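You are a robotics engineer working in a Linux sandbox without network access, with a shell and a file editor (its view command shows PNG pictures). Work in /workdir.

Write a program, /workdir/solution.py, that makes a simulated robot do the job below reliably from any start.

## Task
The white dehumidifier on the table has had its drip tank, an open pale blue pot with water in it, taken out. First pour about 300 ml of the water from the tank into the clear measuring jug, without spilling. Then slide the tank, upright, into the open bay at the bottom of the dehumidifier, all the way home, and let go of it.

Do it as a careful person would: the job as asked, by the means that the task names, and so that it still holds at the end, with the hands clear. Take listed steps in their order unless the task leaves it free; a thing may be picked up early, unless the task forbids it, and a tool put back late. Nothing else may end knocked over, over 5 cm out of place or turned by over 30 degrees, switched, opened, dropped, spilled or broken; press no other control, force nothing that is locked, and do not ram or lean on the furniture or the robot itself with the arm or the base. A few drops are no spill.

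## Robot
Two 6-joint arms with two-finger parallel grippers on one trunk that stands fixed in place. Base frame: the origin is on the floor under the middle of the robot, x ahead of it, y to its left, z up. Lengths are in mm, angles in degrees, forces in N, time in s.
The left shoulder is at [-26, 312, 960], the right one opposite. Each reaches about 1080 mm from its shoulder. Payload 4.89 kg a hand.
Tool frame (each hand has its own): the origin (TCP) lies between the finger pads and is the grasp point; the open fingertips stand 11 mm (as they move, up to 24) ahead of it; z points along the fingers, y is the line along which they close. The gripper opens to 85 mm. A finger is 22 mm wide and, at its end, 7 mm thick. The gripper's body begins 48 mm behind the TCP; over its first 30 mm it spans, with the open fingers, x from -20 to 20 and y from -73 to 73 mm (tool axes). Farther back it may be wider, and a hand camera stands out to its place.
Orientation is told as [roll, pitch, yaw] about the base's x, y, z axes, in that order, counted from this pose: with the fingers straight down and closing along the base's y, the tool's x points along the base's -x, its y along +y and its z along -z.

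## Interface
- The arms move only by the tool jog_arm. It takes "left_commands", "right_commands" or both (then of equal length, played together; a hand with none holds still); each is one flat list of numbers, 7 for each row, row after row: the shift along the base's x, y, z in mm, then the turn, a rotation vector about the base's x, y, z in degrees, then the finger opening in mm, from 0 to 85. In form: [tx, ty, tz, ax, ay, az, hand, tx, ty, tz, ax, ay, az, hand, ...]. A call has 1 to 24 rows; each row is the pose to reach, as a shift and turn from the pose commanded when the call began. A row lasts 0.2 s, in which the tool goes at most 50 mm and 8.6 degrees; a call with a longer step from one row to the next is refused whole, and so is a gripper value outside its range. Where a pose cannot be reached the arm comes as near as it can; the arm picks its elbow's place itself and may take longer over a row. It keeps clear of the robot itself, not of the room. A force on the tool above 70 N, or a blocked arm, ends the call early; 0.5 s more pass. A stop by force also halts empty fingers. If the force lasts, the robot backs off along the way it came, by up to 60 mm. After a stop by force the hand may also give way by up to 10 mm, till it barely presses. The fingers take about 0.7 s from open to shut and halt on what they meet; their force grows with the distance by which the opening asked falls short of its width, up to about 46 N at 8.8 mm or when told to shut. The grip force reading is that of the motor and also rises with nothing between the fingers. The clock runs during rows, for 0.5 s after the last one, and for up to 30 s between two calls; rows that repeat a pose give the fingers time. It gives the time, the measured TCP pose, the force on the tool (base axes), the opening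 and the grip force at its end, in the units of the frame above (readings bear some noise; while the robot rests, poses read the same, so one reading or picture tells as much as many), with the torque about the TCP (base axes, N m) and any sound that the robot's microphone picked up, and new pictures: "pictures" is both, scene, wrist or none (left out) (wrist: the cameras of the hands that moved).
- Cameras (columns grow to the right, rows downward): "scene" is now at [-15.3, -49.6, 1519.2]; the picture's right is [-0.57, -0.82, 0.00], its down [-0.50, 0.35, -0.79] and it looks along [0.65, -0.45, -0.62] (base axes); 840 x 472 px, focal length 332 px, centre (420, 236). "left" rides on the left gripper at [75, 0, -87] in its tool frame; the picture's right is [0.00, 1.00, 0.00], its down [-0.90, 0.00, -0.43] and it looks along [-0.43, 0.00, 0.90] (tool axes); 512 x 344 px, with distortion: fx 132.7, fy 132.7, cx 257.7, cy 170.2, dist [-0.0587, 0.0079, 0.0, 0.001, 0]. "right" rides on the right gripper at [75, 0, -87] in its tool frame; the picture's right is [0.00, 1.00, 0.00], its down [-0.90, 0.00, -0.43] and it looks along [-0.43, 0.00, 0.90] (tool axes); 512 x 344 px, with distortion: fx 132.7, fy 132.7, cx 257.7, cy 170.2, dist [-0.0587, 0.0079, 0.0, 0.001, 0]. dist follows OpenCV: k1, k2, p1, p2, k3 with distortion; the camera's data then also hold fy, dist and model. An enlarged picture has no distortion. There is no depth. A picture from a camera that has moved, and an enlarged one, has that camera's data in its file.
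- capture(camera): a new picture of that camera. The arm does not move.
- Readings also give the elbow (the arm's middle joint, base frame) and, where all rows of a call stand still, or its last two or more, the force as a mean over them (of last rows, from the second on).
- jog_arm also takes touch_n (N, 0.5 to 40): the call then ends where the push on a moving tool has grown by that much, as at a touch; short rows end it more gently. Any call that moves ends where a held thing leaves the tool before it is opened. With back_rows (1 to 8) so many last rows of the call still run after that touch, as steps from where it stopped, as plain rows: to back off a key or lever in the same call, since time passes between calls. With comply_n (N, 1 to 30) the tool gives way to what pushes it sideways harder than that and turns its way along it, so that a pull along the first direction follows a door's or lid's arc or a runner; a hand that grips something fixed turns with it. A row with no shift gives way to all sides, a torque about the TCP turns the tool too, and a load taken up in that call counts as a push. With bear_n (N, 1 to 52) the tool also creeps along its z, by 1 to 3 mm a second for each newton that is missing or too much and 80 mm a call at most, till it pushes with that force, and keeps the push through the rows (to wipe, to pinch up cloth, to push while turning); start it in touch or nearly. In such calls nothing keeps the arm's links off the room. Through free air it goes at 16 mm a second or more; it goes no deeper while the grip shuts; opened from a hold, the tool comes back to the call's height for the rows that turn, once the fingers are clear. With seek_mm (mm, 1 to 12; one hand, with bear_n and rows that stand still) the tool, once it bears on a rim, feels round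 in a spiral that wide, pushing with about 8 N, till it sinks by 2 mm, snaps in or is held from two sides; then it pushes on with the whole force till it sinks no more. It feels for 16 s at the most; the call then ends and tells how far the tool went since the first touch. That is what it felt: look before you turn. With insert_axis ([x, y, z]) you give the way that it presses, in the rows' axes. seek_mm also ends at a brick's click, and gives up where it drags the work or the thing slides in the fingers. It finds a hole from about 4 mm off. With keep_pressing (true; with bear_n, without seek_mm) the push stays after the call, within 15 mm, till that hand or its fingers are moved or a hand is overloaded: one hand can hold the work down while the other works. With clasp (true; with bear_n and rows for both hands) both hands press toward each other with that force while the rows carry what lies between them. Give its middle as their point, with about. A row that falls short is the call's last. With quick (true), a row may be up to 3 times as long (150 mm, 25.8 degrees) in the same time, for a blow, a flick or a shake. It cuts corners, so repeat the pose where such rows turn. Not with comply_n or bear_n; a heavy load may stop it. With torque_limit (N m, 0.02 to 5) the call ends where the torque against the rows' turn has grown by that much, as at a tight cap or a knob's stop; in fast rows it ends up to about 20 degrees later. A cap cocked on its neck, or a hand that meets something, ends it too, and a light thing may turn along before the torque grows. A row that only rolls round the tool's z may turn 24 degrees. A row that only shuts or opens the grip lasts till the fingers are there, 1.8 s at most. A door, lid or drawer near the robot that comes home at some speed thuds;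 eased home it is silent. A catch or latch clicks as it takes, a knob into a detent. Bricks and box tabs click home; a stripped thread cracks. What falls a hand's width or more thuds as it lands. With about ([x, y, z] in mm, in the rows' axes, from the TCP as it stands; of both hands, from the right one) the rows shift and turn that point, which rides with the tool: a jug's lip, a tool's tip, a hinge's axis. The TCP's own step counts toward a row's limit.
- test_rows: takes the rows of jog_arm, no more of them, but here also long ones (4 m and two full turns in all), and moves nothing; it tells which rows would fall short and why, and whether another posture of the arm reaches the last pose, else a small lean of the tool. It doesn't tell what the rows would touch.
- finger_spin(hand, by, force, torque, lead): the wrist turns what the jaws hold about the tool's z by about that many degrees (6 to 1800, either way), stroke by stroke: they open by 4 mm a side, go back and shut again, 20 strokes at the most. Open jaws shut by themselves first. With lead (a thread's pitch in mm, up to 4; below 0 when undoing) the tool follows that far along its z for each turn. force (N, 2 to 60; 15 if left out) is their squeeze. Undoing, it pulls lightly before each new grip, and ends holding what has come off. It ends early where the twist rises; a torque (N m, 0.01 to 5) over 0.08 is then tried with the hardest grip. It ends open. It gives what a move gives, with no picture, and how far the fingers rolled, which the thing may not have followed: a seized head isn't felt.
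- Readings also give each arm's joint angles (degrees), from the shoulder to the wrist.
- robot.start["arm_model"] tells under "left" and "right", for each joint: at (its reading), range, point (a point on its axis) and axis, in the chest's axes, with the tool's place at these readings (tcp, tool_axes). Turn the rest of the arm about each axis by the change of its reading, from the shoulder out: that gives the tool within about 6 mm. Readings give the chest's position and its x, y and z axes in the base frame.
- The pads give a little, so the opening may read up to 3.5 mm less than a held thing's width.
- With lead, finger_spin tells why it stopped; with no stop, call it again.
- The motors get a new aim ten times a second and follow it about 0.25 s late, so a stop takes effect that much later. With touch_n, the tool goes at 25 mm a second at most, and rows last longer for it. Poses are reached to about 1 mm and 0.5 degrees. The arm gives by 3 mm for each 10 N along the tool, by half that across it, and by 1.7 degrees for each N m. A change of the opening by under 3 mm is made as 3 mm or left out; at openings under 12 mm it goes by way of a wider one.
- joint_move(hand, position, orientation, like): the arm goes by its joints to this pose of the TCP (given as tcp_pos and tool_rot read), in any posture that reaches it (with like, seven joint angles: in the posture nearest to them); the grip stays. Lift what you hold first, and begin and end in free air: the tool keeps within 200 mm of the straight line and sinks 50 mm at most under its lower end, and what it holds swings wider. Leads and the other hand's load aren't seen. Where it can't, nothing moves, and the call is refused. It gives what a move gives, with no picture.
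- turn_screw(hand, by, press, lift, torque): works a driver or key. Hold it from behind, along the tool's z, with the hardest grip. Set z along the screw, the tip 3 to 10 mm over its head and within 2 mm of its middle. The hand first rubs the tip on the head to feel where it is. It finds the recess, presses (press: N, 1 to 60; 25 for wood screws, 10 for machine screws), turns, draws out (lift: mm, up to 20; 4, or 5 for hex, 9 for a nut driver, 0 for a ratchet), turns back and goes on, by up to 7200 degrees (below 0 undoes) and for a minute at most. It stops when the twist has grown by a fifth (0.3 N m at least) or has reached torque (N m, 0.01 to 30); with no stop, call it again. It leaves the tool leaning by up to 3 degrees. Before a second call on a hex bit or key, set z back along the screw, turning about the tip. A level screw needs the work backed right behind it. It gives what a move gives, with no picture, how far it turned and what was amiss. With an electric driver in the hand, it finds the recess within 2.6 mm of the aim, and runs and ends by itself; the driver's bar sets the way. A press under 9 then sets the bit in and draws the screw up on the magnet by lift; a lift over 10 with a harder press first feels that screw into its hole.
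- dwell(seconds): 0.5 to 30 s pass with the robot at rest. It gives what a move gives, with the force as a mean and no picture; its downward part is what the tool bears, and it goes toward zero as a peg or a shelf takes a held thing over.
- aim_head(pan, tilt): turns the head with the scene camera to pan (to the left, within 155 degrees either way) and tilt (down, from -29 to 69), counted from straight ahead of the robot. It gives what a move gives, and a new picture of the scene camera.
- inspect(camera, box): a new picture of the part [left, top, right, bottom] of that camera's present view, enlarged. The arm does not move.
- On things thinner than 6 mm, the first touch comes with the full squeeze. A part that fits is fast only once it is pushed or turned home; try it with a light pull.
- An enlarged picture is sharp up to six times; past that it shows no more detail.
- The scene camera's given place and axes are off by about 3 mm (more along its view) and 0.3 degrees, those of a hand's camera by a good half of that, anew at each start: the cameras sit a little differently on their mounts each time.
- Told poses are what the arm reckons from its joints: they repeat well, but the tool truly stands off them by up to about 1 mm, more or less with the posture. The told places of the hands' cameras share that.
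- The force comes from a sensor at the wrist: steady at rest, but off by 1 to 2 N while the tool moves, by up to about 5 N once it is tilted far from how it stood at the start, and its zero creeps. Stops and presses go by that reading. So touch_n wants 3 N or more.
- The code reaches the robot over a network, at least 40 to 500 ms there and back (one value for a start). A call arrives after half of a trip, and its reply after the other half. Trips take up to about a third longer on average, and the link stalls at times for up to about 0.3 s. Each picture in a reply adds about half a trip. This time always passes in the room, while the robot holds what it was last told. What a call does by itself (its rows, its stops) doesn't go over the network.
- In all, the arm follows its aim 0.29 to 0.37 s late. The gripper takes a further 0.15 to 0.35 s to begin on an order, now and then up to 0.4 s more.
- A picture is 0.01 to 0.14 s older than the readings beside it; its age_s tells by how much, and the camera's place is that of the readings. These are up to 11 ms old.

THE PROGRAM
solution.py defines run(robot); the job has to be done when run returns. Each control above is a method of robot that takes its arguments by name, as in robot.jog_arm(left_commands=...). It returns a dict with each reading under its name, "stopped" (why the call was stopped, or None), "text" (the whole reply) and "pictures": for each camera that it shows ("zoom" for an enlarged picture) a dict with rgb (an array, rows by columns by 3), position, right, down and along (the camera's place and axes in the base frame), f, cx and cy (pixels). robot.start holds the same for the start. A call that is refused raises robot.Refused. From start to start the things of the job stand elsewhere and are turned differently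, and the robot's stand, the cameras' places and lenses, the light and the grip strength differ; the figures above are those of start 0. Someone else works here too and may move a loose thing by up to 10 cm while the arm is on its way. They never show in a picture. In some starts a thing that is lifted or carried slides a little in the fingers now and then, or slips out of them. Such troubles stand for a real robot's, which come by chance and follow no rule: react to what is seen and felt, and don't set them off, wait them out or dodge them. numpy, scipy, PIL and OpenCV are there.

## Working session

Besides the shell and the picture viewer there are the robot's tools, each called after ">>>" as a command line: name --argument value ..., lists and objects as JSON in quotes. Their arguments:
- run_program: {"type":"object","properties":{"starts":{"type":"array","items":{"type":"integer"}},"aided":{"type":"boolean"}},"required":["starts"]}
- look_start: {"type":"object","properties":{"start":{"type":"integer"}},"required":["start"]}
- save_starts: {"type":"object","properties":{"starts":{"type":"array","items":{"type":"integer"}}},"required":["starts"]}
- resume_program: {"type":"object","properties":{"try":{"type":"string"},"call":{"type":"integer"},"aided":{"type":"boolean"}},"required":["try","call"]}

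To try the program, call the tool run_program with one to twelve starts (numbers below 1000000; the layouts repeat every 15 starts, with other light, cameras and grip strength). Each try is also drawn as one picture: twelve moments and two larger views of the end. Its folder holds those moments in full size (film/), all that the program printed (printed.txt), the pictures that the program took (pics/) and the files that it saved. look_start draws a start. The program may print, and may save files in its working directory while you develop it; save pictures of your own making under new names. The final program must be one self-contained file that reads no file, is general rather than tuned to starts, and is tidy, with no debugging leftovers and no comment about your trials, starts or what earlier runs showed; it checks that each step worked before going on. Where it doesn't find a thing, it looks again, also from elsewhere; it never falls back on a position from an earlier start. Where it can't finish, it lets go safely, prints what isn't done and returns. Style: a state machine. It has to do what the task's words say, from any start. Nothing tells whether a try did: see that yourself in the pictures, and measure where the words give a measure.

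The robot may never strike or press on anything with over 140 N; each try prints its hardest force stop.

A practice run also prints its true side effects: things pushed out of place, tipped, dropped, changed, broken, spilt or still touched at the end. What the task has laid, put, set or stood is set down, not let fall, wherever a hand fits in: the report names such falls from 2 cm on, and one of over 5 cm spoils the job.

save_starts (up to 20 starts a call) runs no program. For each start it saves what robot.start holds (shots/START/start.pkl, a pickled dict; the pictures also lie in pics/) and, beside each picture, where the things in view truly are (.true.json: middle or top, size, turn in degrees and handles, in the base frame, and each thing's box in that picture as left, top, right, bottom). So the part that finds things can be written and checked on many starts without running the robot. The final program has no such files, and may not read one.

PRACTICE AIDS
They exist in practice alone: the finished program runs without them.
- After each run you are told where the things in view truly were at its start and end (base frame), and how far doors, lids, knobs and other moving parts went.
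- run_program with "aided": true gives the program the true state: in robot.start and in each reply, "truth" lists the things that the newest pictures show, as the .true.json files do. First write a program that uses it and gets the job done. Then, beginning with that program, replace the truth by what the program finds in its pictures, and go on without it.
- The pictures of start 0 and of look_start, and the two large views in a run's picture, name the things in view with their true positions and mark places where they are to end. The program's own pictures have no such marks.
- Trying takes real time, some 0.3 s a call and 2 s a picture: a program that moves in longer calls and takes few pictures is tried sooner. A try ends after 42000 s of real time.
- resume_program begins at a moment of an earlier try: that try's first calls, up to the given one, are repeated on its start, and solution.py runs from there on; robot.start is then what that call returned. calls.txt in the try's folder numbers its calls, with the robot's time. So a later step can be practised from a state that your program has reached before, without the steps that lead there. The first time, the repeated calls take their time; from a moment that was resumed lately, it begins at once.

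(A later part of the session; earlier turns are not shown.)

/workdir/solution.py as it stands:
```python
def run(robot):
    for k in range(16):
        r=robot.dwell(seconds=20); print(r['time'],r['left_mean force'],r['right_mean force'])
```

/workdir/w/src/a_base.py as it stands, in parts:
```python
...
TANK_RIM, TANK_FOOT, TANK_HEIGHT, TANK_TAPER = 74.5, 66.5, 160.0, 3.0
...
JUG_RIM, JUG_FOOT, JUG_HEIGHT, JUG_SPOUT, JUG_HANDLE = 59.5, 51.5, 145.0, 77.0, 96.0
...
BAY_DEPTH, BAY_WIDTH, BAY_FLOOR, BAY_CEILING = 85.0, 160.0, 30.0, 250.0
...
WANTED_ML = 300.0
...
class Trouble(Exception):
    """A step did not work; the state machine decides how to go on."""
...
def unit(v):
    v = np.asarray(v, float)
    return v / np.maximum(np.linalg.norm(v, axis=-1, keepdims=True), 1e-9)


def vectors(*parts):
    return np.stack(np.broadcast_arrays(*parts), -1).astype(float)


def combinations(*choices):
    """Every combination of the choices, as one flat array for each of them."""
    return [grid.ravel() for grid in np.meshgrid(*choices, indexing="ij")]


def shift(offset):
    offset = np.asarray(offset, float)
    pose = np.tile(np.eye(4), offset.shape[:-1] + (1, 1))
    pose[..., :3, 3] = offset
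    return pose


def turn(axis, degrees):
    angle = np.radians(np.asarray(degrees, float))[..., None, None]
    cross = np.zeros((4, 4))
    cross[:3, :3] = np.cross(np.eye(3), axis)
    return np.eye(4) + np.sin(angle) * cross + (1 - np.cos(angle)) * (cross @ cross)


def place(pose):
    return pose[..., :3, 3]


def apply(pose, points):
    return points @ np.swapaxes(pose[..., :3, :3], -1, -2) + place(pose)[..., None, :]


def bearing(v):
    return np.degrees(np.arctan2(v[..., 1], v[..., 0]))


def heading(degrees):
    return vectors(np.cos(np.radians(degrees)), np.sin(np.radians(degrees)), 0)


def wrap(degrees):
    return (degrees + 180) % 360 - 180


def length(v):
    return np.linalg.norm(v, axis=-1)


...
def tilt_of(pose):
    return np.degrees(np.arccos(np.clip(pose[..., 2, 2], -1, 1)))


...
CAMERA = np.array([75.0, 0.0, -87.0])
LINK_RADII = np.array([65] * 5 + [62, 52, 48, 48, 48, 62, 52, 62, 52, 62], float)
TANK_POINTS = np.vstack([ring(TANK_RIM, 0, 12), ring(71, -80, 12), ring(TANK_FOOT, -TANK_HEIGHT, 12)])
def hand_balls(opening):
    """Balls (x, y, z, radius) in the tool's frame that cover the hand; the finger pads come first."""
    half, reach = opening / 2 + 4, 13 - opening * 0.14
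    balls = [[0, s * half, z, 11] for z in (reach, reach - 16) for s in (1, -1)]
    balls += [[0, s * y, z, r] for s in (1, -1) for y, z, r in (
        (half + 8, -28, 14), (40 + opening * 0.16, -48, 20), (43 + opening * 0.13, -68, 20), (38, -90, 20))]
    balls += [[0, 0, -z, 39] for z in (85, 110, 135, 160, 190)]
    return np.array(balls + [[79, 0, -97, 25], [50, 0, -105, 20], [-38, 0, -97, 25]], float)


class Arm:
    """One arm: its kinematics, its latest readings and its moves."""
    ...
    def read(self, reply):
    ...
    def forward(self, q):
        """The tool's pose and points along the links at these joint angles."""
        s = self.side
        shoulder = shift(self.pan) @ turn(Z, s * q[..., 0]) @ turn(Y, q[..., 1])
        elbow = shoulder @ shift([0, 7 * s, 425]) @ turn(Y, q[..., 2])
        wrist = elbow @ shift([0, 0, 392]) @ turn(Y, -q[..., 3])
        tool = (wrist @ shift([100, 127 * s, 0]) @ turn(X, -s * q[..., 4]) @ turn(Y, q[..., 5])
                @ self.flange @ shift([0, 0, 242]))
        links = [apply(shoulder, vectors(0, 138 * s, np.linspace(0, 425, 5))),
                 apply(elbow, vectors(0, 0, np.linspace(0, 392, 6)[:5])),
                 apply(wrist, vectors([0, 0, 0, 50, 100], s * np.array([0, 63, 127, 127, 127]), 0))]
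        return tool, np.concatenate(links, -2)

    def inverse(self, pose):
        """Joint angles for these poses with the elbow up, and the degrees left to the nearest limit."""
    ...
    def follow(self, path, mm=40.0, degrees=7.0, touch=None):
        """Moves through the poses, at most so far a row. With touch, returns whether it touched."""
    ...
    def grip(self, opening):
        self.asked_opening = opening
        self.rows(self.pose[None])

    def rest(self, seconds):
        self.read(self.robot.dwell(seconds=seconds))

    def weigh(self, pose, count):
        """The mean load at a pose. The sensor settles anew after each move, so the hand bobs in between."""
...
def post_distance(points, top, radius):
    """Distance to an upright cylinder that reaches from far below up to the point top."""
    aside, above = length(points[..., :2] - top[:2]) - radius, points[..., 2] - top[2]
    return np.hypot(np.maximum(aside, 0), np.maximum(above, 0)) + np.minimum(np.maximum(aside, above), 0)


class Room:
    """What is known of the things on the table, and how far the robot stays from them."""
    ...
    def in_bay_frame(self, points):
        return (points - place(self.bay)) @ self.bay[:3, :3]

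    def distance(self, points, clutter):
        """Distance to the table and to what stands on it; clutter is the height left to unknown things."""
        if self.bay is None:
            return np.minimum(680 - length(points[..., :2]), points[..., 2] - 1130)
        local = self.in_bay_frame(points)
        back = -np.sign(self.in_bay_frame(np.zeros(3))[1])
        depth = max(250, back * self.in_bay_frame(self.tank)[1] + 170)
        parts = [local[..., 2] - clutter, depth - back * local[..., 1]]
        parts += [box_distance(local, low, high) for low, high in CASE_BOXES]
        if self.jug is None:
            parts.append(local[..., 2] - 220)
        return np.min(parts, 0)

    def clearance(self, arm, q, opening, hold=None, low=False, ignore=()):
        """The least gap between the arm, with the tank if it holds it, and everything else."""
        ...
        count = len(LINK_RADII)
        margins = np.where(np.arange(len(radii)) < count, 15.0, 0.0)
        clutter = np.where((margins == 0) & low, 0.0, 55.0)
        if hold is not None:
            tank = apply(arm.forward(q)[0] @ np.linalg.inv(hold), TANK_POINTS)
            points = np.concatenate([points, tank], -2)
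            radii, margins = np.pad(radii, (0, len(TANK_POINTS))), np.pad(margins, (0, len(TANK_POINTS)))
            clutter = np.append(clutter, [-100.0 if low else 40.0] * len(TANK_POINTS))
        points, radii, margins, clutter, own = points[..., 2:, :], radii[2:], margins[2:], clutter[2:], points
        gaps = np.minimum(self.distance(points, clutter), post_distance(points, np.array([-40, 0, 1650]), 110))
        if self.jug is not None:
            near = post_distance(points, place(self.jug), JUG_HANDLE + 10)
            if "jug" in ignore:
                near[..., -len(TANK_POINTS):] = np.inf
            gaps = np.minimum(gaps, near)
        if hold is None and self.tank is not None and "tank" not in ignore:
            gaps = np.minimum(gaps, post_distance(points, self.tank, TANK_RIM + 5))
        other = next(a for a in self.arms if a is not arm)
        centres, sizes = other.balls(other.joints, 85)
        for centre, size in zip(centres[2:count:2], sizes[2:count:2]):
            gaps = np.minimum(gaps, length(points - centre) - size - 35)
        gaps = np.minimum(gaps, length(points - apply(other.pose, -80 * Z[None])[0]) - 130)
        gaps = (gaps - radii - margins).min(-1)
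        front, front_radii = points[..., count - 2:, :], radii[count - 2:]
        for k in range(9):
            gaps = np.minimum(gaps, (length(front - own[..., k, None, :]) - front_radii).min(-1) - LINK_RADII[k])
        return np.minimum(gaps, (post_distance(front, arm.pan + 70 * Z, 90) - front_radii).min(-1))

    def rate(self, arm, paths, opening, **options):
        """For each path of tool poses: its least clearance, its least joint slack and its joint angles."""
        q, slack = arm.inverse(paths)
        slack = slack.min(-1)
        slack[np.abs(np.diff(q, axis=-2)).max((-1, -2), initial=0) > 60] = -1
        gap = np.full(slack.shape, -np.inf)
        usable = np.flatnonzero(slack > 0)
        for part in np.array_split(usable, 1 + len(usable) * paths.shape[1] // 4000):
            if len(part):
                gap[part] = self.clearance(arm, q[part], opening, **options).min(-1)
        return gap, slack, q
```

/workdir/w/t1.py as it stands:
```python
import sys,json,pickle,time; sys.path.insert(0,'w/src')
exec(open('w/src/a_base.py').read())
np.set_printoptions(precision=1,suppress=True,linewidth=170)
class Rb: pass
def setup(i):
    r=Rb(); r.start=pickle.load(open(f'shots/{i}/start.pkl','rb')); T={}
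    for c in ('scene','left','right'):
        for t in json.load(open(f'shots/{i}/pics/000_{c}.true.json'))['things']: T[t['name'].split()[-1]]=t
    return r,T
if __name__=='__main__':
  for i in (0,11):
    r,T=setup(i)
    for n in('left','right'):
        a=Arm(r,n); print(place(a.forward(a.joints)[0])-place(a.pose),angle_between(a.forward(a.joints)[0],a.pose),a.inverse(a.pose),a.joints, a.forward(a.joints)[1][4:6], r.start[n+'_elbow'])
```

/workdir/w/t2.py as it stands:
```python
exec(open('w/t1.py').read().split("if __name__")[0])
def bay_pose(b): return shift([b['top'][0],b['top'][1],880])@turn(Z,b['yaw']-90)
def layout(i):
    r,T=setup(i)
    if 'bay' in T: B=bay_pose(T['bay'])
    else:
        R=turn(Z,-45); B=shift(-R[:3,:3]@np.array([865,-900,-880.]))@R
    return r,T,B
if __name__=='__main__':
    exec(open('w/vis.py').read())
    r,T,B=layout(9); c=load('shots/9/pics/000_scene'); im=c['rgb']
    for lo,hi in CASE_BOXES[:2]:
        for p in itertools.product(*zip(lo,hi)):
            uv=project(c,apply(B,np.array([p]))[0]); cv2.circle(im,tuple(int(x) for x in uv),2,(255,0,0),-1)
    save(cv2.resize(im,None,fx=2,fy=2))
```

```bash
cd /workdir/w/src && python3 - <<'E'
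s=open('a_base.py').read()
s=s.replace("LINK_RADII = np.array([65] * 5 + [62, 52, 48, 48, 48, 62, 52, 62, 52, 62], float)","LINK_RADII = np.array([65] * 5 + [62, 52, 46, 44, 44] + [42] * 6, float)")
s=s.replace("apply(wrist, vectors([0, 0, 0, 50, 100], s * np.array([0, 63, 127, 127, 127]), 0))]","apply(wrist, vectors([0, 0, 0, -18, 40, 100], s * np.array([-18, 35, 85, 127, 127, 127]), 0))]")
s=s.replace("balls += [[0, 0, -z, 39] for z in (85, 110, 135, 160, 190)]","balls += [[0, 0, -z, 39] for z in (85, 110, 135, 165, 200)] + [[0, 0, -260, 45]]")
i=s.index("    def rate(self")
s=s[:i]+'''    def margin(self, arm, paths, opening, **options):
        """How much room each tool pose of each path leaves, to things and to the joints' limits."""
        q, slack = arm.inverse(paths)
        margin = np.where(slack > -3, 10 + 2 * slack, -1000.0)
        margin[np.abs(np.diff(q, axis=1)).max((1, 2), initial=0) > 60] = -1000.0
        usable = np.flatnonzero(margin.min(1) > -1000)
        for part in np.array_split(usable, 1 + len(usable) * paths.shape[1] // 3000):
            if len(part):
                margin[part] = np.minimum(margin[part], self.clearance(arm, q[part], opening, **options))
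        return margin

    def route(self, arm, start, goals, to_pose, spread, opening, **options):
        """The shortest free path of tool poses from the state start, over one waypoint, to one of the goals."""
        scatter = np.random.default_rng(0).normal(size=(300, len(start))) * np.linspace(0, 1.5, 300)[:, None]
        ends = np.repeat(goals, len(scatter), 0)
        vias = (start + ends) / 2 + np.tile(scatter * spread, (len(goals), 1))
        order = np.argsort(length((vias - start) / spread) + length((ends - vias) / spread))
        t = np.linspace(0, 1, 20)[:, None]
        for part in np.array_split(order, len(order) // 20):
            via, end = vias[part, None], ends[part, None]
            paths = to_pose(np.concatenate([start + (via - start) * t, via + (end - via) * t[1:]], 1))
            margin = self.margin(arm, paths, opening, **options)
            away = [length(place(paths - paths[:, k, None])) for k in (0, -1)]
            needed = np.minimum(margin[:, :1] + 0.1 * away[0], margin[:, -1:] + 0.1 * away[1]) - 4
            free = np.all(margin >= np.clip(needed, -60, 22), 1)
            if free.any():
                return paths[np.argmax(free)]
        raise Trouble("found no free path for the arm")
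'''
open('a_base.py','w').write(s)
E
cat > b_plan.py <<'E'


# ---------------------------------------------------------------------------------- planning

HOME = np.array([TANK_RIM - BAY_DEPTH, 0.0, BAY_FLOOR + TANK_HEIGHT])
HOVER, PINCH_OPENING, PUSH_HEIGHT = 75.0, 40.0, 45.0


def pinch(lean, sense):
    """The tool's pose in the tank's frame: astride the wall, leaning along it, with the camera on top."""
    wall = shift((TANK_RIM - 1) * X) @ turn(Y, TANK_TAPER) @ shift(-25 * Z)
    return wall @ turn(X, sense * lean) @ turn(Z, -sense * 90) @ turn(Y, 180)


def kept_table():
    """The most that the tank keeps (ml) at each tilt."""
    tilts = np.arange(0, 93.0)
    depth, across = combinations(np.arange(0.5, TANK_HEIGHT - 4), np.linspace(-0.995, 0.995, 200))
    radius = TANK_RIM - 2.5 - depth * (TANK_RIM - TANK_FOOT) / TANK_HEIGHT
    volume = 2 * radius ** 2 * np.sqrt(1 - across ** 2) * 0.01 / 1000
    inward = TANK_RIM - 2.5 - across * radius
    return tilts, np.array([volume[depth * np.cos(a) > inward * np.sin(a)].sum() for a in np.radians(tilts)])


TILTS, KEPT = kept_table()


def tilt_keeping(ml):
    return float(np.interp(-ml, -KEPT, TILTS))


def pouring(jug, azimuth, spin, tilts, onset):
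    """Poses of the tank as it rolls over the jug's edge, clear of spout and handle, toward azimuth."""
    tilts = np.asarray(tilts, float)
    wall = np.radians(tilts + TANK_TAPER)
    gap = np.interp(tilts, [0, 30], [35, 12])
    over = np.radians(np.maximum(tilts, onset - 6) + TANK_TAPER)
    along = np.interp(tilts, [0, onset - 6], [0, 1])
    along = along * (JUG_HANDLE - 20 + 12 * np.cos(over)) / np.sin(over) + (1 - along) * 88
    lip = vectors(along * np.sin(wall) - gap * np.cos(wall) - JUG_HANDLE, 0,
                  along * np.cos(wall) + gap * np.sin(wall) - 3)
    return (shift(place(jug)) @ turn(Z, azimuth) @ shift(lip) @ turn(Y, tilts) @ shift(-TANK_RIM * X)
            @ turn(Z, spin))


def plan_pour(room, arm, hold, water):
    """The direction to pour in and the tank's spin, or None."""
    sense = np.sign(hold[1, 0])
    azimuth, aside = combinations(np.arange(0, 360, 7.5), [60, 45, 30])
    spin = sense * aside - 180
    onset = tilt_keeping(water)
    tilts = np.linspace(0, min(92, tilt_keeping(water - WANTED_ML) + 5), 10)
    paths = pouring(room.jug, azimuth[:, None], spin[:, None], tilts, onset) @ hold
    margin = room.margin(arm, paths, 0, hold=hold, ignore=("jug",)).min(1)
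    coming = bearing(place(room.jug) - room.tank)
    worth = np.minimum(margin, 28) + 0.4 * aside - 0.03 * np.abs(wrap(azimuth - coming))
    best = np.argmax(np.where(margin > 12, worth, -np.inf))
    return (azimuth[best], spin[best]) if margin[best] > 12 else None


def plan_entry(room, arm, hold):
    """The tank's pose as deep in the bay as the hand can take it, just over the floor, or None."""
    depth, aside, spin = combinations(np.arange(45, 70, 3.0), np.arange(-60, 61, 15.0), np.arange(-75, 76, 3.0))
    poses = room.bay @ shift(vectors(depth, aside, HOME[2] + 7)) @ turn(Z, spin)
    outside = shift(100 * room.bay[:3, 0]) @ poses
    margin = room.margin(arm, np.stack([poses, outside], 1) @ hold, 0, hold=hold, low=True)
    margin = np.minimum(margin[:, 0] + 0.01 * margin[:, 1], margin[:, 1])
    best = np.argmin(np.where(margin > 5, depth + 0.15 * np.abs(aside) - 1.2 * np.minimum(margin, 10), np.inf))
    return poses[best] if margin[best] > 5 else None


def plan_pinch(room, arm, hold):
    """The tool's pose for pinching the standing tank with this hold, or None."""
    poses = shift(room.tank) @ turn(Z, np.arange(0, 360, 5.0)) @ hold
    paths = np.stack([shift(HOVER * Z) @ poses, poses], 1)
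    margin = room.margin(arm, paths, PINCH_OPENING, ignore=("tank",)).min(1)
    travel = np.abs(arm.inverse(poses)[0] - arm.joints).max(1)
    best = np.argmax(np.minimum(margin, 35) - 0.03 * travel)
    return poses[best] if margin[best] > 10 else None


def plan_push(room, arm):
    """Tool poses that push the tank home between the open fingertips, or None."""
    start = room.in_bay_frame(room.tank)
    bend = np.array([min(start[0] - 1, HOME[0] + 12), 0, start[2]])
    way = unit(bend - start) if abs(start[1]) > 8 else -X
    centres = np.array([start - 45 * way, start, bend if abs(start[1]) > 8 else start - X, HOME - 8 * X])
    centres[:, 2] = BAY_FLOOR + PUSH_HEIGHT
    askew, pitch, roll = combinations(np.arange(-25, 26, 5.0), np.arange(20, 51, 5.0), [0, 180])
    tool = turn(Z, bearing(way) + askew) @ shift(-54 * X) @ turn(Y, 90 + pitch) @ turn(Z, roll) @ shift(-11 * Z)
    paths = room.bay @ shift(centres) @ tool[:, None]
    margin = np.minimum(room.margin(arm, paths, 85, low=True, ignore=("tank",)).min(1), 20)
    balls = hand_balls(85)[4:]
    margin = np.minimum(margin, (length(apply(tool, balls[:, :3])[..., :2]) - balls[:, 3]).min(1) - TANK_RIM + 10)
    usable = (margin > 6) & (np.abs(wrap(bearing(way) + askew - 180)) < 36)
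    best = np.argmax(np.where(usable, margin - 0.3 * np.abs(askew), -np.inf))
    return paths[best] if usable[best] else None


def plan_view(room, arm, target, eyes):
    """The handiest tool pose that points at the target with the camera at one of the eyes, or None."""
    index, roll = combinations(np.arange(len(eyes)), np.arange(0, 360, 20.0))
    sight = unit(target - eyes[index])
    poses = (shift(eyes[index]) @ turn(Z, bearing(sight)) @ turn(Y, np.degrees(np.arccos(sight[:, 2])))
             @ turn(Z, roll) @ shift(-CAMERA))
    margin = room.margin(arm, poses[:, None], 85)[:, 0]
    travel = np.abs(arm.inverse(poses)[0] - arm.joints).max(1)
    best = np.argmin(np.where(margin > 30, travel + 10 * index, np.inf))
    return poses[best] if margin[best] > 30 else None
E
cd /workdir; sed -i "s#exec(open('w/src/a_base.py').read())#exec(open('w/src/a_base.py').read()+open('w/src/b_plan.py').read())#" w/t1.py
cat > w/t3.py <<'E'
exec(open('w/t2.py').read().split("if __name__=='__main__':\n    exec")[0])
def park(a):
    a.joints=np.array([-40,-35,85,105,90,0.]); a.pose=a.forward(a.joints)[0]
def world(i):
    r,T,B=layout(i); arms=[Arm(r,'left'),Arm(r,'right')]; room=Room(arms)
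    room.bay=B; room.tank=np.array(T['tank']['centre'])+80*Z; room.jug=shift(np.array(T['jug']['centre'])+73*Z)
    arm=min(arms,key=lambda a:length(a.pan-room.tank)); [park(a) for a in arms]
    return room,arm
if __name__=='__main__':
  print([(t,round(k)) for t,k in zip(TILTS[::3],KEPT[::3])])
  for i in range(15):
    room,arm=world(i); t0=time.time(); tank=room.tank
    s=f'{i:2} {arm.name[0]} |'
    for lean in (25,30):
        H=pinch(lean,1); room.tank=tank
        a=plan_pinch(room,arm,H); b=plan_pour(room,arm,H,500); c=plan_entry(room,arm,H)
        s+=f' {lean} pick {a is not None:d} pour {b and np.array(b)} '
        if c is not None:
            l=np.linalg.inv(room.bay)@c; s+=f'entry {place(l)[:2]} {bearing(l[:3,0]):.0f} m {room.margin(arm,(c@H)[None,None],0,hold=H,low=True)[0,0]:.0f}'
            room.tank=place(c)-7*Z; p=plan_push(room,arm)
            if p is not None:
                l=np.linalg.inv(room.bay)@p[0]; s+=f' push h{bearing(l[:3,2]):.0f} p{np.degrees(np.arcsin(-l[2,2])):.0f} up{l[2,0]>0:d}'
        s+='|'
    print(s,round(time.time()-t0,1))
E
python3 w/t3.py
```

```text
[(np.float64(0.0), 2276), (np.float64(3.0), 2214), (np.float64(6.0), 2153), (np.float64(9.0), 2092), (np.float64(12.0), 2030), (np.float64(15.0), 1968), (np.float64(18.0), 1904), (np.float64(21.0), 1838), (np.float64(24.0), 1770), (np.float64(27.0), 1700), (np.float64(30.0), 1627), (np.float64(33.0), 1550), (np.float64(36.0), 1468), (np.float64(39.0), 1381), (np.float64(42.0), 1287), (np.float64(45.0), 1186), (np.float64(48.0), 1075), (np.float64(51.0), 954), (np.float64(54.0), 833), (np.float64(57.0), 718), (np.float64(60.0), 610), (np.float64(63.0), 508), (np.float64(66.0), 414), (np.float64(69.0), 328), (np.float64(72.0), 250), (np.float64(75.0), 179), (np.float64(78.0),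 117), (np.float64(81.0), 65), (np.float64(84.0), 24), (np.float64(87.0), 0), (np.float64(90.0), 0)]
 0 r | 25 pick 1 pour [ 180. -120.] entry [63.  0.] 30 m 5 push h175 p40 up0| 30 pick 1 pour [ 180. -120.] entry [60.  0.] 30 m 6 push h175 p40 up0| 0.5
 1 r | 25 pick 1 pour [ 217.5 -120. ] entry [63.  0.] 30 m 5 push h-180 p35 up0| 30 pick 1 pour [ 217.5 -120. ] entry [60.  0.] 30 m 6 push h-180 p35 up0| 0.7
 2 r | 25 pick 1 pour [ 195. -120.] entry [63.  0.] 30 m 5 push h-180 p45 up0| 30 pick 1 pour [ 202.5 -120. ] entry [60.  0.] 30 m 6 push h-180 p45 up0| 0.5
 3 r | 25 pick 1 pour [ 127.5 -120. ] entry [66.  0.] 27 m 7 push h-175 p45 up0| 30 pick 1 pour [ 127.5 -120. ] entry [60.  0.] 27 m 6 push h-175 p45 up0| 0.7
 4 r | 25 pick 1 pour [  60. -120.] entry [66. -0.] 24 m 6 push h-180 p35 up0| 30 pick 1 pour [ 210. -120.] entry [60.  0.] 27 m 6 push h-180 p35 up0| 1.4
 5 r | 25 pick 1 pour [ 210. -120.] entry [63.  0.] 30 m 5 push h-180 p40 up0| 30 pick 1 pour [ 210. -120.] entry [60.  0.] 30 m 6 push h-180 p40 up0| 0.5
 6 r | 25 pick 1 pour [ 217.5 -120. ] entry [66. -0.] 24 m 6 push h-180 p35 up0| 30 pick 1 pour [ 217.5 -120. ] entry [60.  0.] 27 m 6 push h-180 p35 up0| 1.4
 7 r | 25 pick 1 pour [ 150. -120.] entry [63.  0.] 30 m 5 push h-180 p35 up0| 30 pick 1 pour [ 232.5 -120. ] entry [60.  0.] 30 m 6 push h-180 p35 up0| 0.5
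 8 r | 25 pick 1 pour [ 172.5 -120. ] entry [63.  0.] 30 m 5 push h-180 p35 up0| 30 pick 1 pour [ 172.5 -120. ] entry [60.  0.] 30 m 6 push h-180 p35 up0| 0.9
 9 l | 25 pick 1 pour [ 255. -120.] entry [63.  0.] 30 m 5 push h-175 p35 up0| 30 pick 1 pour [ 255. -120.] entry [60.  0.] 30 m 6 push h-175 p35 up0| 1.3
10 r | 25 pick 1 pour [ 210. -120.] entry [63.  0.] 30 m 5 push h-180 p35 up0| 30 pick 1 pour [ 202.5 -120. ] entry [60.  0.] 30 m 6 push h-180 p35 up0| 1.1
11 l | 25 pick 1 pour [ 255. -120.] entry [ 66. -15.] 18 m 5 push h152 p40 up0| 30 pick 1 pour [ 247.5 -120. ] entry [63.  0.] 18 m 6 push h-170 p35 up0| 1.1
12 r | 25 pick 1 pour [ 150. -120.] entry [63.  0.] 30 m 5 push h-180 p35 up0| 30 pick 1 pour [ 232.5 -120. ] entry [60.  0.] 30 m 6 push h-180 p35 up0| 0.5
13 r | 25 pick 1 pour [  82.5 -120. ] entry [69.  0.] 15 m 7 push h-170 p40 up0| 30 pick 1 pour [  75. -120.] entry [63.  0.] 36 m 5 push h-170 p40 up0| 1.4
14 r | 25 pick 1 pour [ 112.5 -120. ] entry [66. -0.] 24 m 6 push h-180 p40 up0| 30 pick 1 pour [  97.5 -120. ] entry [60.  0.] 27 m 6 push h-180 p35 up0| 1.4
```

```bash
cd /workdir/w/src && cat > c_view.py <<'E'


# ------------------------------------------------------------------------------------ vision

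class View:
    """A picture with its camera."""

    def __init__(self, picture):
        self.rgb = np.asarray(picture["rgb"])
        self.eye = np.array(picture["position"], float)
        self.axes = np.stack([picture["right"], picture["down"], picture["along"]], 1)
        self.focal = np.array([picture["f"], picture.get("fy", picture["f"])])
        self.centre = np.array([picture["cx"], picture["cy"]])
        self.bend = picture.get("dist", np.zeros(5))

    def project(self, points):
        """Pixel columns and rows of points; those behind the camera land far outside."""
        local = (points - self.eye) @ self.axes
        flat = local[..., :2] / np.maximum(local[..., 2:], 1e-3)
        k1, k2, p1, p2, _ = self.bend
        if k1:
            x, y = np.clip(flat[..., 0], -9, 9), np.clip(flat[..., 1], -9, 9)
            r2 = x * x + y * y
            scale = 1 + k1 * r2 + k2 * r2 * r2
            flat = vectors(x * scale + 2 * p1 * x * y + p2 * (r2 + 2 * x * x),
                           y * scale + 2 * p2 * x * y + p1 * (r2 + 2 * y * y))
        return flat * self.focal + self.centre - 0.5


class Camera:
    """The camera on one hand."""

    def __init__(self, robot, arm):
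        self.robot, self.arm = robot, arm
        self.first, self.first_pose = robot.start["pictures"][arm.name], arm.pose

    def wide(self):
        return View(self.robot.capture(camera=self.arm.name)["pictures"][self.arm.name])

    def close(self, target, radius):
        """An enlarged picture of the ball of that radius round the target; a wide one if that is as good."""
        first = View(self.first)
        target = apply(self.first_pose @ np.linalg.inv(self.arm.pose), np.array([target]))[0]
        pixels = first.project(target + radius * np.vstack([np.eye(3), -np.eye(3)]) @ first.axes.T)
        size = np.array(first.rgb.shape[1::-1], float)
        low, high = np.clip(pixels.min(0), 0, size), np.clip(pixels.max(0), 0, size)
        share = max(np.max((high - low) / size), 1 / 6)
        if share > 0.75:
            return self.wide()
        corner = np.clip((low + high - share * size) / 2, 0, size - share * size)
        box = [int(round(v)) for v in np.append(corner, corner + share * size)]
        return View(self.robot.inspect(camera=self.arm.name, box=box)["pictures"]["zoom"])
E
cat > e_job.py <<'E'


# --------------------------------------------------------------------------------- the job

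SURVEY_JOINTS = np.array([-40.0, -35.0, 85.0, 105.0, 90.0, 0.0])
DRAIN, DRAIN_SECONDS = 0.0034, 6.0


def excess_for(ml):
    """How far (ml) the tank must be tilted past what it keeps for this much to run out in one pour."""
    ml = max(ml, 0.0)
    return (ml + np.sqrt(ml * ml + 4 * ml / (DRAIN * (DRAIN_SECONDS + 1.5)))) / 2


class Job:
    """The state machine: each state does one step, checks it and returns the next state."""

    def __init__(self, robot):
        self.robot = robot
        self.arms = [Arm(robot, "left"), Arm(robot, "right")]
        self.cameras = {arm: Camera(robot, arm) for arm in self.arms}
        self.room = Room(self.arms)
        self.arm = None         # the arm that does the work
        self.hold = None        # the tool's pose in the tank's frame while it holds the tank
        self.water = None       # ml in the tank
        self.poured = 0.0
        self.pour_done = False
        self.home = False

    def run(self):
        state, troubles = self.survey, 0
        while state:
            try:
                state = state()
            except (Trouble, self.robot.Refused) as trouble:
                troubles += 1
                print(f"{state.__name__}: {trouble}")
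                state = self.recover if troubles < 3 else None

    # Moves

    @property
    def tank_pose(self):
        return self.arm.pose @ np.linalg.inv(self.hold)

    def travel(self, arm, goal, **options):
        """Takes an empty hand to a pose."""
        path = self.room.route(arm, arm.joints, arm.inverse(goal)[0][None], lambda q: arm.forward(q)[0],
                               np.array([25.0, 20, 20, 30, 30, 60]), 85, **options)
        arm.follow(path)

    def carry(self, goal, **options):
        """Takes the tank, upright, to a pose."""
        def state(pose):
            return np.append(place(pose), bearing(pose[:3, 0]))

        def to_pose(states):
            return shift(states[..., :3]) @ turn(Z, states[..., 3]) @ self.hold

        start, end = state(self.tank_pose), state(goal)
        goals = np.array([end + [0, 0, 0, k] for k in (-360, 0, 360) if abs(end[3] + k - start[3]) < 350])
        path = self.room.route(self.arm, start, goals, to_pose, np.array([110.0, 110, 8, 50]), 0,
                               hold=self.hold, **options)
        self.arm.follow(path, mm=18, degrees=4.5)

    def view_from(self, target, eyes):
        pose = plan_view(self.room, self.arm, target, np.array(eyes))
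        if pose is None:
            raise Trouble("found no place to look from")
        self.travel(self.arm, pose)

    # States

    def pick(self):
        arm, room = self.arm, self.room
        for lean, sense in itertools.product((28, 22), (1, -1)):
            hold = pinch(lean, sense)
            pose = plan_pinch(room, arm, hold)
            if pose is not None and plan_entry(room, arm, hold) is not None:
                break
        else:
            raise Trouble("found no way to take the tank")
        self.travel(arm, shift(HOVER * Z) @ pose)
        arm.grip(PINCH_OPENING)
        empty = arm.weigh(shift(HOVER * Z) @ pose, 3)
        expected = room.tank
        self.sight_tank()
        if length(room.tank - expected) > 25:
            return self.pick
        pose = shift(room.tank - expected) @ pose
        arm.follow(shift(40 * Z) @ pose, mm=15)
        if arm.follow(pose, mm=10, touch=8):
            raise Trouble("the fingers met something on the way down")
        arm.grip(0)
        if not 2 < arm.opening < 14:
            raise Trouble("the fingers did not catch the tank's wall")
        self.hold = hold
        lifted = shift(CARRY_HEIGHT * Z) @ pose
        arm.follow(lifted, mm=12)
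        self.water = (arm.weigh(lifted, 3) - empty - TANK_WEIGHT) * ML_PER_N
        self.check_hold()
        return self.enter_bay if self.pour_done else self.pour

    def pour(self):
        arm, room = self.arm, self.room
        plan = plan_pour(room, arm, self.hold, self.water)
        if plan is None:
            raise Trouble("found no way to pour")
        onset = tilt_keeping(self.water)

        def tilted(*tilts):
            steps = np.append(np.arange(tilts[0], tilts[-1], 2 * np.sign(tilts[-1] - tilts[0]) or 1), tilts[-1])
            return pouring(room.jug, *plan, steps, onset)

        self.carry(tilted(0)[0])
        self.check_hold()
        ready = onset - 12
        arm.follow(tilted(0, ready) @ self.hold, mm=10, degrees=2)
        self.check_hold()
        scale = tilted(ready)[0] @ self.hold
        full = arm.weigh(scale, 8) + self.poured / ML_PER_N
        share = 0.6
        while self.poured < WANTED_ML - 12:
            tilt = tilt_keeping(self.water - excess_for(share * (WANTED_ML - self.poured)))
            brink = min(tilt_keeping(self.water) - 2, tilt)
            arm.follow(tilted(ready, brink) @ self.hold, degrees=1.2)
            arm.follow(tilted(brink, tilt) @ self.hold, degrees=0.25)
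            self.note("pouring", tilt)
            arm.rest(DRAIN_SECONDS - 2)
            arm.follow(tilted(tilt, ready)[:-1] @ self.hold, degrees=2)
            arm.follow(scale)
            before, self.poured = self.poured, (full - arm.weigh(scale, 8)) * ML_PER_N
            gone = self.poured - before
            self.water = np.interp(tilt, TILTS, KEPT) + excess_for(gone) - gone
            self.note("poured", tilt)
            share = 1.0
        self.pour_done = True
        arm.follow(tilted(ready, 0) @ self.hold, mm=10, degrees=2.5)
        return self.enter_bay

    def enter_bay(self):
        arm, room = self.arm, self.room
        self.check_hold()
        entry = plan_entry(room, arm, self.hold)
        if entry is None:
            raise Trouble("found no way into the bay")
        outside = shift(125 * room.bay[:3, 0]) @ entry
        self.carry(shift((CARRY_HEIGHT - BAY_FLOOR - 7) * Z) @ outside)
        self.check_hold()
        arm.follow(outside @ self.hold, mm=12)
        if arm.follow(entry @ self.hold, mm=10, touch=8):
            raise Trouble("the tank met something on its way into the bay")
        self.check_hold()
        if not arm.follow(shift(-16 * Z) @ entry @ self.hold, mm=2, touch=4):
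            raise Trouble("the tank found no floor in the bay")
        room.tank = place(self.tank_pose)
        arm.grip(PINCH_OPENING)
        self.hold = None
        back = shift(22 * Z) @ arm.pose @ shift(-35 * Z)
        arm.follow([back, shift(50 * room.bay[:3, 0] + 10 * Z) @ back], mm=10)
        return self.push

    def push(self):
        arm, room = self.arm, self.room
        self.sight_tank()
        path = plan_push(room, arm)
        if path is None:
            raise Trouble("found no way to push the tank")
        arm.grip(85)
        self.travel(arm, path[0], low=True)
        self.note("before push")
        touched = arm.follow(path[1:], mm=6, touch=10)
        self.note("pushed", touched)
        arm.follow(shift(110 * room.bay[:3, 0]) @ arm.pose, mm=15)
        self.sight_tank()
        return self.finish

    def recover(self):
        return None
E
cat > z_dev1.py <<'E'


import pickle
np.set_printoptions(precision=1,suppress=True,linewidth=200)
class Spy:
    def __init__(s,robot):
        s.r=robot; s.start=robot.start; s.Refused=robot.Refused; s.T={}; s.n=0; s.job=None; s.tag=''; s.data=[]; s.last=None; s.rel=None; s.take(robot.start,'start')
    def take(s,r,name):
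        new={t['name'].split()[-1]:t for t in r.get('truth',[])}
        for k in ('tank','jug'):
            if k in new and k in s.T:
                d=np.array(new[k]['centre'])-s.T[k]['centre']
                held=s.job and s.job.hold is not None
                if length(d)>3 and not(k=='tank' and held): print(f'  !! call {s.n} {name} t={r["time"]} {k} moved',d,new[k]['yaw']-s.T[k]['yaw'],'tilt',new[k]['tilt'])
        s.T.update(new); s.new=new
        if s.job and s.job.hold is not None and 'tank' in new:
            a=s.job.arm; a.read(r); rel=(np.array(new['tank']['centre'])-place(a.pose))@a.pose[:3,:3]
            if s.rel is None or length(rel-s.rel)>2.5: print(f'  ~~ call {s.n} {name} t={r["time"]} in hand',rel,'tilt',new['tank']['tilt'],round(float(tilt_of(s.job.tank_pose)),1),'open',a.opening); s.rel=rel
        elif s.job and s.job.hold is None: s.rel=None
        extra={k:v for k,v in r.items() if not k.startswith(('left_','right_','chest','head','truth','pictures','text','time','stopped','arm_model')) and 'allow a turn' not in k}
        if extra or r['stopped']: print(f'  .. call {s.n} {name} t={r["time"]}',extra,r['stopped'])
        for cam,p in (r.get('pictures') or {}).items():
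            q=dict(p); q['rgb']=cv2.imencode('.png',np.asarray(p['rgb']))[1]
            s.data.append(dict(tag=s.tag,cam=cam,n=s.n,pic=q,truth=dict(s.T),seen=list(new),hold=s.job and s.job.hold,arm=s.job and s.job.arm and s.job.arm.name,r={k:v for k,v in r.items() if k not in('pictures','truth','text','arm_model')}))
    def __getattr__(s,name):
        def call(**kw):
            r=getattr(s.r,name)(**kw); s.n+=1; s.take(r,name); return r
        return call
class Dev(Job):
    def true(s):
        T=s.robot.T; room=s.room
        if 'jug' in T:
            c=np.array(T['jug']['centre']); h=unit((np.array(T['jug']['handles'][0])-c)*[1,1,0]); room.jug=shift(c-10.5*h+72.5*Z)@turn(Z,bearing(h))
        if 'bay' in T: b=T['bay']; room.bay=shift([b['top'][0],b['top'][1],880])@turn(Z,b['yaw']-90)
        room.tank=np.array(T['tank']['centre'])+80*Z
    def shot(s,tag,target=None,radius=0,arm=None):
        s.robot.tag=tag; c=s.cameras[arm or s.arm]
        return c.wide() if target is None else c.close(target,radius)
    def note(s,*a):
        k=s.robot.T['tank']; print(f'call {s.robot.n} t={s.arm.time}',*a,'water',round(s.water or 0),'poured',round(s.poured),'true tilt',k['tilt'],'tank',s.room.in_bay_frame(np.array(k['centre'])),'load',s.arm.load)
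        if a[0] in('pouring',): s.shot('pouring')
    def survey(s):
        room=s.room
        for a in s.arms[::-1] if abs(s.arms[0].pose[1,3])<abs(s.arms[1].pose[1,3]) else s.arms:
            s.travel(a,a.forward(SURVEY_JOINTS)[0])
        for a in s.arms: s.shot('survey',arm=a)
        tank=np.array(s.robot.T['tank']['centre'])
        s.arm=arm=min(s.arms,key=lambda a:length(a.pan-tank))
        s.shot('far tank',tank,160); s.shot('far case',tank+80*Z,520)
        s.true(); jug=room.jug; room.jug=None
        out=room.bay[:3,0]; toward=unit((arm.pan-place(room.bay))*[1,1,0])
        front=apply(room.bay,np.array([[85.,0,230]]))[0]
        for k,d in enumerate((unit(out+.6*toward),unit(.25*out+toward))):
            s.view_from(front,[front+r*d+h*Z for r,h in((450,170),(400,170),(500,220),(550,250))]); s.shot('case',front,330)
        mid=(room.tank+arm.pan)/2; mid[2]=room.table; side=np.cross(Z,unit((room.tank-arm.pan)*[1,1,0]))
        for k in (1,-1):
            s.view_from(mid,[mid+k*r*side+h*Z-b*np.cross(side,Z) for r,h,b in((120,520,100),(120,480,50),(60,480,0),(60,520,200))]); s.shot('table'); s.shot('table zoom',mid,380)
        room.jug=jug; j=place(jug)
        s.view_from(j,[j+h*Z for h in(260,300,340)]+[j+300*Z+60*heading(a) for a in range(0,360,60)]); s.shot('jug top',j-30*Z,130)
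        s.true(); s.note('surveyed')
        return s.pick
    def sight_tank(s):
        s.shot('tank',s.room.tank,130); s.true(); s.note('tank seen')
    def check_hold(s):
        s.shot('hold'); s.note('hold','open',s.arm.opening)
    def finish(s):
        s.true(); j=place(s.room.jug); s.arm.follow(shift(60*Z)@s.arm.pose)
        d=bearing(s.arm.pan-j); t=j-105*Z
        s.view_from(t,[t+r*heading(d+a)+h*Z for r,h in((300,110),(300,200),(250,260)) for a in(60,-60,90,-90,30,-30,120,-120)]); s.shot('level',t+25*Z,110)
def run(robot):
    spy=Spy(robot); job=Dev(spy); spy.job=job
    try: job.run()
    finally: pickle.dump(spy.data,open('data.pkl','wb'))
E
cd /workdir; cat w/src/{a_base,b_plan,c_view,e_job,z_dev1}.py > solution.py; python3 -c "import solution"
```

```text
(no output)
```

>>> run_program --starts '[0]' --aided true

```text
start 0: the program ran to its end; ended at 0 s after 0 calls; force stops 0; side effects: none; picture: runs/015_start0/film.png
truly, at the start (base frame, mm): dehumidifier tank middle [977.0, -317.0, 960.0], turned -38.0 degrees; measuring jug middle [490.0, -458.0, 952.0], turned 89.0 degrees; dehumidifier bay top [1071.0, -130.0, 910.0], turned -45.0 degrees
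truly, at the end (base frame, mm): dehumidifier tank middle [977.0, -317.0, 960.0], turned -38.0 degrees; measuring jug middle [490.0, -458.0, 952.0], turned 89.0 degrees; dehumidifier bay top [1071.0, -130.0, 910.0], turned -45.0 degrees
survey: found no free path for the arm
```

```bash
cd /workdir; cat > w/t4.py <<'E'
exec(open('w/t2.py').read().split("if __name__=='__main__':\n    exec")[0])
S=np.array([-40.0, -35.0, 85.0, 105.0, 90.0, 0.0])
for i in (0,9,11,12,13):
    r,T=setup(i); arms=[Arm(r,'left'),Arm(r,'right')]; room=Room(arms)
    for a in arms:
        q=a.joints+(S-a.joints)*np.linspace(0,1,8)[:,None]
        print(i,a.name,room.margin(a,a.forward(q)[0][None],85)[0],place(a.forward(S)[0]))
E
python3 w/t4.py
```

```text
0 left [-38.7 -37.5 -38.6 -41.8 -47.3 -54.8 -64.4 -75.9] [ 385.2  518.  1503.2]
0 right [-49.4 -52.3 -55.5 -59.1 -62.8 -66.9 -71.3 -75.9] [ 385.2 -518.  1503.2]
9 left [-56.6 -59.  -61.5 -64.1 -66.9 -69.8 -72.8 -75.9] [ 385.2  518.  1503.2]
9 right [-39.6 -37.6 -38.1 -41.  -46.3 -54.  -63.9 -75.9] [ 385.2 -518.  1503.2]
11 left [-53.8 -56.4 -59.2 -62.2 -65.4 -68.7 -72.2 -75.9] [ 385.2  518.  1503.2]
11 right [-39.9 -37.7 -38.  -40.8 -46.1 -53.7 -63.7 -75.9] [ 385.2 -518.  1503.2]
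12 left [-39.8 -37.7 -38.  -40.9 -46.1 -53.8 -63.8 -75.9] [ 385.2  518.  1503.2]
12 right [-59.3 -61.4 -63.6 -65.9 -68.3 -70.8 -73.3 -75.9] [ 385.2 -518.  1503.2]
13 left [-40.2 -37.8 -37.9 -40.6 -45.8 -53.5 -63.6 -75.9] [ 385.2  518.  1503.2]
13 right [-56.3 -58.7 -61.3 -63.9 -66.7 -69.7 -72.7 -75.9] [ 385.2 -518.  1503.2]
```

```bash
cd /workdir; python3 - <<'E'
s=open('w/src/a_base.py').read()
s=s.replace("""            return np.minimum(680 - length(points[..., :2]), points[..., 2] - 1130)
""","""            away, height = length(points[..., :2]), points[..., 2]
            return np.min([np.maximum(680 - away, height - 1390), 900 - away, height - 1100], 0)
""")
s=s.replace("points[..., 2:, :], radii[2:], margins[2:], clutter[2:], points","points[..., 3:, :], radii[3:], margins[3:], clutter[3:], points")
s=s.replace("points[..., count - 2:, :], radii[count - 2:]","points[..., count - 3:, :], radii[count - 3:]")
open('w/src/a_base.py','w').write(s)
E
python3 w/t4.py; cat w/src/{a_base,b_plan,c_view,e_job,z_dev1}.py > solution.py
```

```text
0 left [ 85.4  98.7  97.2  90.4  55.1  30.    9.9 -32.4] [ 385.2  518.  1503.2]
0 right [ 77.9  76.5  62.2  44.7  25.9   6.3 -13.4 -32.4] [ 385.2 -518.  1503.2]
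9 left [ 30.3  22.1  13.5   4.7  -4.3 -13.6 -22.9 -32.4] [ 385.2  518.  1503.2]
9 right [ 91.6  98.6  97.9  93.5  59.9  46.5  10.5 -32.4] [ 385.2 -518.  1503.2]
11 left [ 34.3  25.6  16.5   7.2  -2.4 -12.2 -22.2 -32.4] [ 385.2  518.  1503.2]
11 right [ 90.   98.5  98.   88.4  53.7  32.5  11.6 -32.4] [ 385.2 -518.  1503.2]
12 left [ 90.4  98.5  98.   93.7  59.2  45.2  10.9 -32.4] [ 385.2  518.  1503.2]
12 right [ 48.5  37.3  25.7  13.9   2.   -9.9 -21.4 -32.4] [ 385.2 -518.  1503.2]
13 left [ 88.2  98.4  98.2  93.2  58.3  44.7  11.4 -32.4] [ 385.2  518.  1503.2]
13 right [ 22.6  15.1   7.4  -0.4  -8.2 -16.2 -24.3 -32.4] [ 385.2 -518.  1503.2]
```

>>> run_program --starts '[0]' --aided true

```text
start 0: the program crashed; ended at 8 s after 3 calls; force stops 0; side effects: none; picture: runs/016_start0/film.png
truly, at the start (base frame, mm): dehumidifier tank middle [977.0, -317.0, 960.0], turned -38.0 degrees; measuring jug middle [490.0, -458.0, 952.0], turned 89.0 degrees; dehumidifier bay top [1071.0, -130.0, 910.0], turned -45.0 degrees
truly, at the end (base frame, mm): dehumidifier tank middle [977.0, -317.0, 960.0], turned -38.0 degrees; measuring jug middle [490.0, -458.0, 952.0], turned 89.0 degrees; dehumidifier bay top [1071.0, -130.0, 910.0], turned -45.0 degrees
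Traceback (most recent call last):
  File "solution.py", line 747, in run
    try: job.run()
         ~~~~~~~^^
  File "solution.py", line 530, in run
    state = state()
  File "solution.py", line 721, in survey
    for a in s.arms: s.shot('survey',arm=a)
                     ~~~~~~^^^^^^^^^^^^^^^^
  File "solution.py", line 713, in shot
    return c.wide() if target is None else c.close(target,radius)
           ~~~~~~^^
  File "solution.py", line 482, in wide
    return View(self.robot.capture(camera=self.arm.name)["pictures"][self.arm.name])
                ~~~~~~~~~~~~~~~~~~^^^^^^^^^^^^^^^^^^^^^^
  File "solution.py", line 702, in call
    r=getattr(s.r,name)(**kw); s.n+=1; s.take(r,name); return r
                                       ~~~~~~^^^^^^^^
  File "solution.py", line 696, in take
    if extra or r['stopped']: print(f'  .. call {s.n} {name} t={r["time"]}',extra,r['stopped'])
                                                                ~^^^^^^^^
KeyError: 'time'
```

```bash
cd /workdir; python3 - <<'E'
s=open('w/src/a_base.py').read()
s=s.replace("post_distance(points, np.array([-40, 0, 1650]), 110)","post_distance(points, np.array([-80, 0, 1650]), 80)")
open('w/src/a_base.py','w').write(s)
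s=open('w/src/e_job.py').read()
s=s.replace("[-40.0, -35.0, 85.0, 105.0, 90.0, 0.0]","[-40.0, -25.0, 80.0, 110.0, 90.0, 0.0]")
open('w/src/e_job.py','w').write(s)
s=open('w/src/z_dev1.py').read()
s=s.replace("        new={t['name']","        s.time=r.get('time',getattr(s,'time',0))\n        new={t['name']").replace('{r["time"]}','{s.time}').replace("r['stopped']","r.get('stopped')")
s=s.replace("a=s.job.arm; a.read(r); rel","a=s.job.arm; 'time' in r and a.read(r); rel")
s=s.replace("r={k:v for k,v in r.items() if k not in('pictures','truth','text','arm_model')}","joints=s.job and {a.name:(a.joints,a.opening,a.pose) for a in s.job.arms}")
open('w/src/z_dev1.py','w').write(s)
E
sed -i 's/-35.0, 85.0, 105.0/-25.0, 80.0, 110.0/' w/t4.py; sed -i 's/-35,85,105/-25,80,110/' w/t3.py; python3 w/t4.py; cat w/src/{a_base,b_plan,c_view,e_job,z_dev1}.py > solution.py
```

```text
0 left [85.4 98.6 98.4 58.6 12.  26.8 67.7 54.4] [ 450.3  572.6 1513.1]
0 right [77.9 79.3 76.6 38.9  3.4 34.1 60.6 54.4] [ 450.3 -572.6 1513.1]
9 left [ 58.   34.4  13.  -10.6  -9.   22.5  57.7  54.4] [ 450.3  572.6 1513.1]
9 right [95.6 98.2 98.7 68.2 15.7 43.4 75.9 54.4] [ 450.3 -572.6 1513.1]
11 left [57.1 34.2 13.4 -9.8  8.1 33.4 59.4 54.4] [ 450.3  572.6 1513.1]
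11 right [95.2 98.  98.7 56.4 10.4 28.7 69.  54.4] [ 450.3 -572.6 1513.1]
12 left [95.3 98.1 98.7 67.8 15.1 42.  75.3 54.4] [ 450.3  572.6 1513.1]
12 right [66.  66.4 61.7 42.6 20.2 44.1 55.7 54.4] [ 450.3 -572.6 1513.1]
13 left [94.7 97.9 98.7 67.1 14.2 41.3 75.  54.4] [ 450.3  572.6 1513.1]
13 right [57.1 34.3 13.8 -9.4  9.9 36.4 58.4 54.4] [ 450.3 -572.6 1513.1]
```

>>> run_program --starts '[0]' --aided true

```text
start 0: the program ran to its end; ended at 250 s after 99 calls; force stops 0; side effects: none; picture: runs/017_start0/film.png
truly, at the start (base frame, mm): dehumidifier tank middle [977.0, -317.0, 960.0], turned -38.0 degrees; measuring jug middle [490.0, -458.0, 952.0], turned 89.0 degrees; dehumidifier bay top [1071.0, -130.0, 910.0], turned -45.0 degrees
truly, at the end (base frame, mm): dehumidifier tank middle [1080.0, -119.0, 990.0], turned -12.0 degrees; measuring jug middle [490.0, -458.0, 952.0], turned 89.0 degrees; hand towel middle [567.0, -847.0, 894.0], its own corners [[332.0, -886.0, 893.0], [516.0, -1073.0, 893.0], [792.0, -810.0, 893.0], [608.0, -622.0, 894.0]], 100% lying open; pressing board middle [566.0, -848.0, 885.0], turned -45.0 degrees; lint roller middle [778.0, -551.0, 906.0], turned -45.0 degrees
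truly, parts that move: dehumidifier fan turns from 0 (shut) to 360 (open) degrees: -0 at the start, -0 to -0 on the way, -0 at the end; dehumidifier dial turns from 0 (shut) to 120 (open) degrees: 0 at the start, 0 to 0 on the way, 0 at the end; laundry scale tare button slides from 0 (shut) to 2 (open) mm: -0 at the start, -0 to -0 on the way, -0 at the end; battery tester test button slides from 0 (shut) to 4 (open) mm: -0 at the start, -0 to -0 on the way, -0 at the end
open 6.5
  ~~ call 37 jog_arm t=72.3 in hand [-21.7 -70.   47.6] tilt 46 50.7 open 6.5
  .. call 38 capture t=72.3 {'taken': ''} None
call 38 t=72.3 hold open 6.5 water 518 poured 0 true tilt 46 tank [ 538.1 -108.2  216. ] load 5.5
  ~~ call 48 jog_arm t=100.5 in hand [-18.2 -71.   48.5] tilt 59 65.3 open 6.0
call 49 t=105.2 pouring 69.87293035280874 water 518 poured 0 true tilt 62 tank [ 552.3 -119.5  215. ] load 4.7
  .. call 50 capture t=105.2 {'taken': ''} None
call 61 t=134.9 poured 69.87293035280874 water 320 poured 10 true tilt 43 tank [ 538.8 -111.7  213. ] load 4.31
call 67 t=163.5 pouring 92.0 water 320 poured 10 true tilt 84 tank [ 570.6 -129.4  217. ] load 1.0
  .. call 68 capture t=163.5 {'taken': ''} None
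call 79 t=195.3 poured 92.0 water 36 poured 436 true tilt 42 tank [ 540.2 -111.7  213. ] load 0.43
  .. call 81 capture t=200.6 {'taken': ''} None
call 81 t=200.6 hold open 5.5 water 36 poured 436 true tilt 8 tank [480.1 -77.1 158. ] load 3.4
  .. call 84 capture t=211.3 {'taken': ''} None
call 84 t=211.3 hold open 5.5 water 36 poured 436 true tilt 8 tank [183.1   3.5 157. ] load -0.4
  .. call 87 capture t=219.2 {'taken': ''} None
call 87 t=219.2 hold open 5.5 water 36 poured 436 true tilt 8 tank [ 58.    4.2 123. ] load -0.2
  .. call 88 jog_arm t=221.7 {} stopped in row 6 (right hand): the force on the tool changed by as much as was asked; the commanded pose now lies on the row's line, as far along as the tool got
  ~~ call 89 jog_arm t=223.5 in hand [-16.5 -73.5  55.2] tilt 1 0.2 open 39.6
  .. call 91 inspect t=226.6 {'1.22 times; it has an f, cx and cy of its own': ''} None
call 91 t=226.6 tank seen water 36 poured 436 true tilt 0 tank [ 52.3   8.5 110. ] load -1.9
call 93 t=234.0 before push water 36 poured 436 true tilt 0 tank [ 52.3   8.5 110. ] load -1.2
  !! call 94 jog_arm t=239.8 tank moved [43. 58.  3.] 5.0 tilt 2
  .. call 94 jog_arm t=239.8 {} stopped in row 20 (right hand): the force on the tool changed by as much as was asked; the commanded pose now lies on the row's line, as far along as the tool got
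call 94 t=239.8 pushed True water 36 poured 436 true tilt 2 tank [-19.1  -2.1 113. ] load -0.1
  !! call 95 jog_arm t=242.3 tank moved [-3. -4. -3.] -1.0 tilt 0
  .. call 96 inspect t=242.3 {'1.99 times; it has an f, cx and cy of its own': ''} None
call 96 t=242.3 tank seen water 36 poured 436 true tilt 0 tank [-14.1  -1.4 110. ] load -1.1
  .. call 99 inspect t=249.1 {'3.29 times; it has an f, cx and cy of its own': ''} None
```

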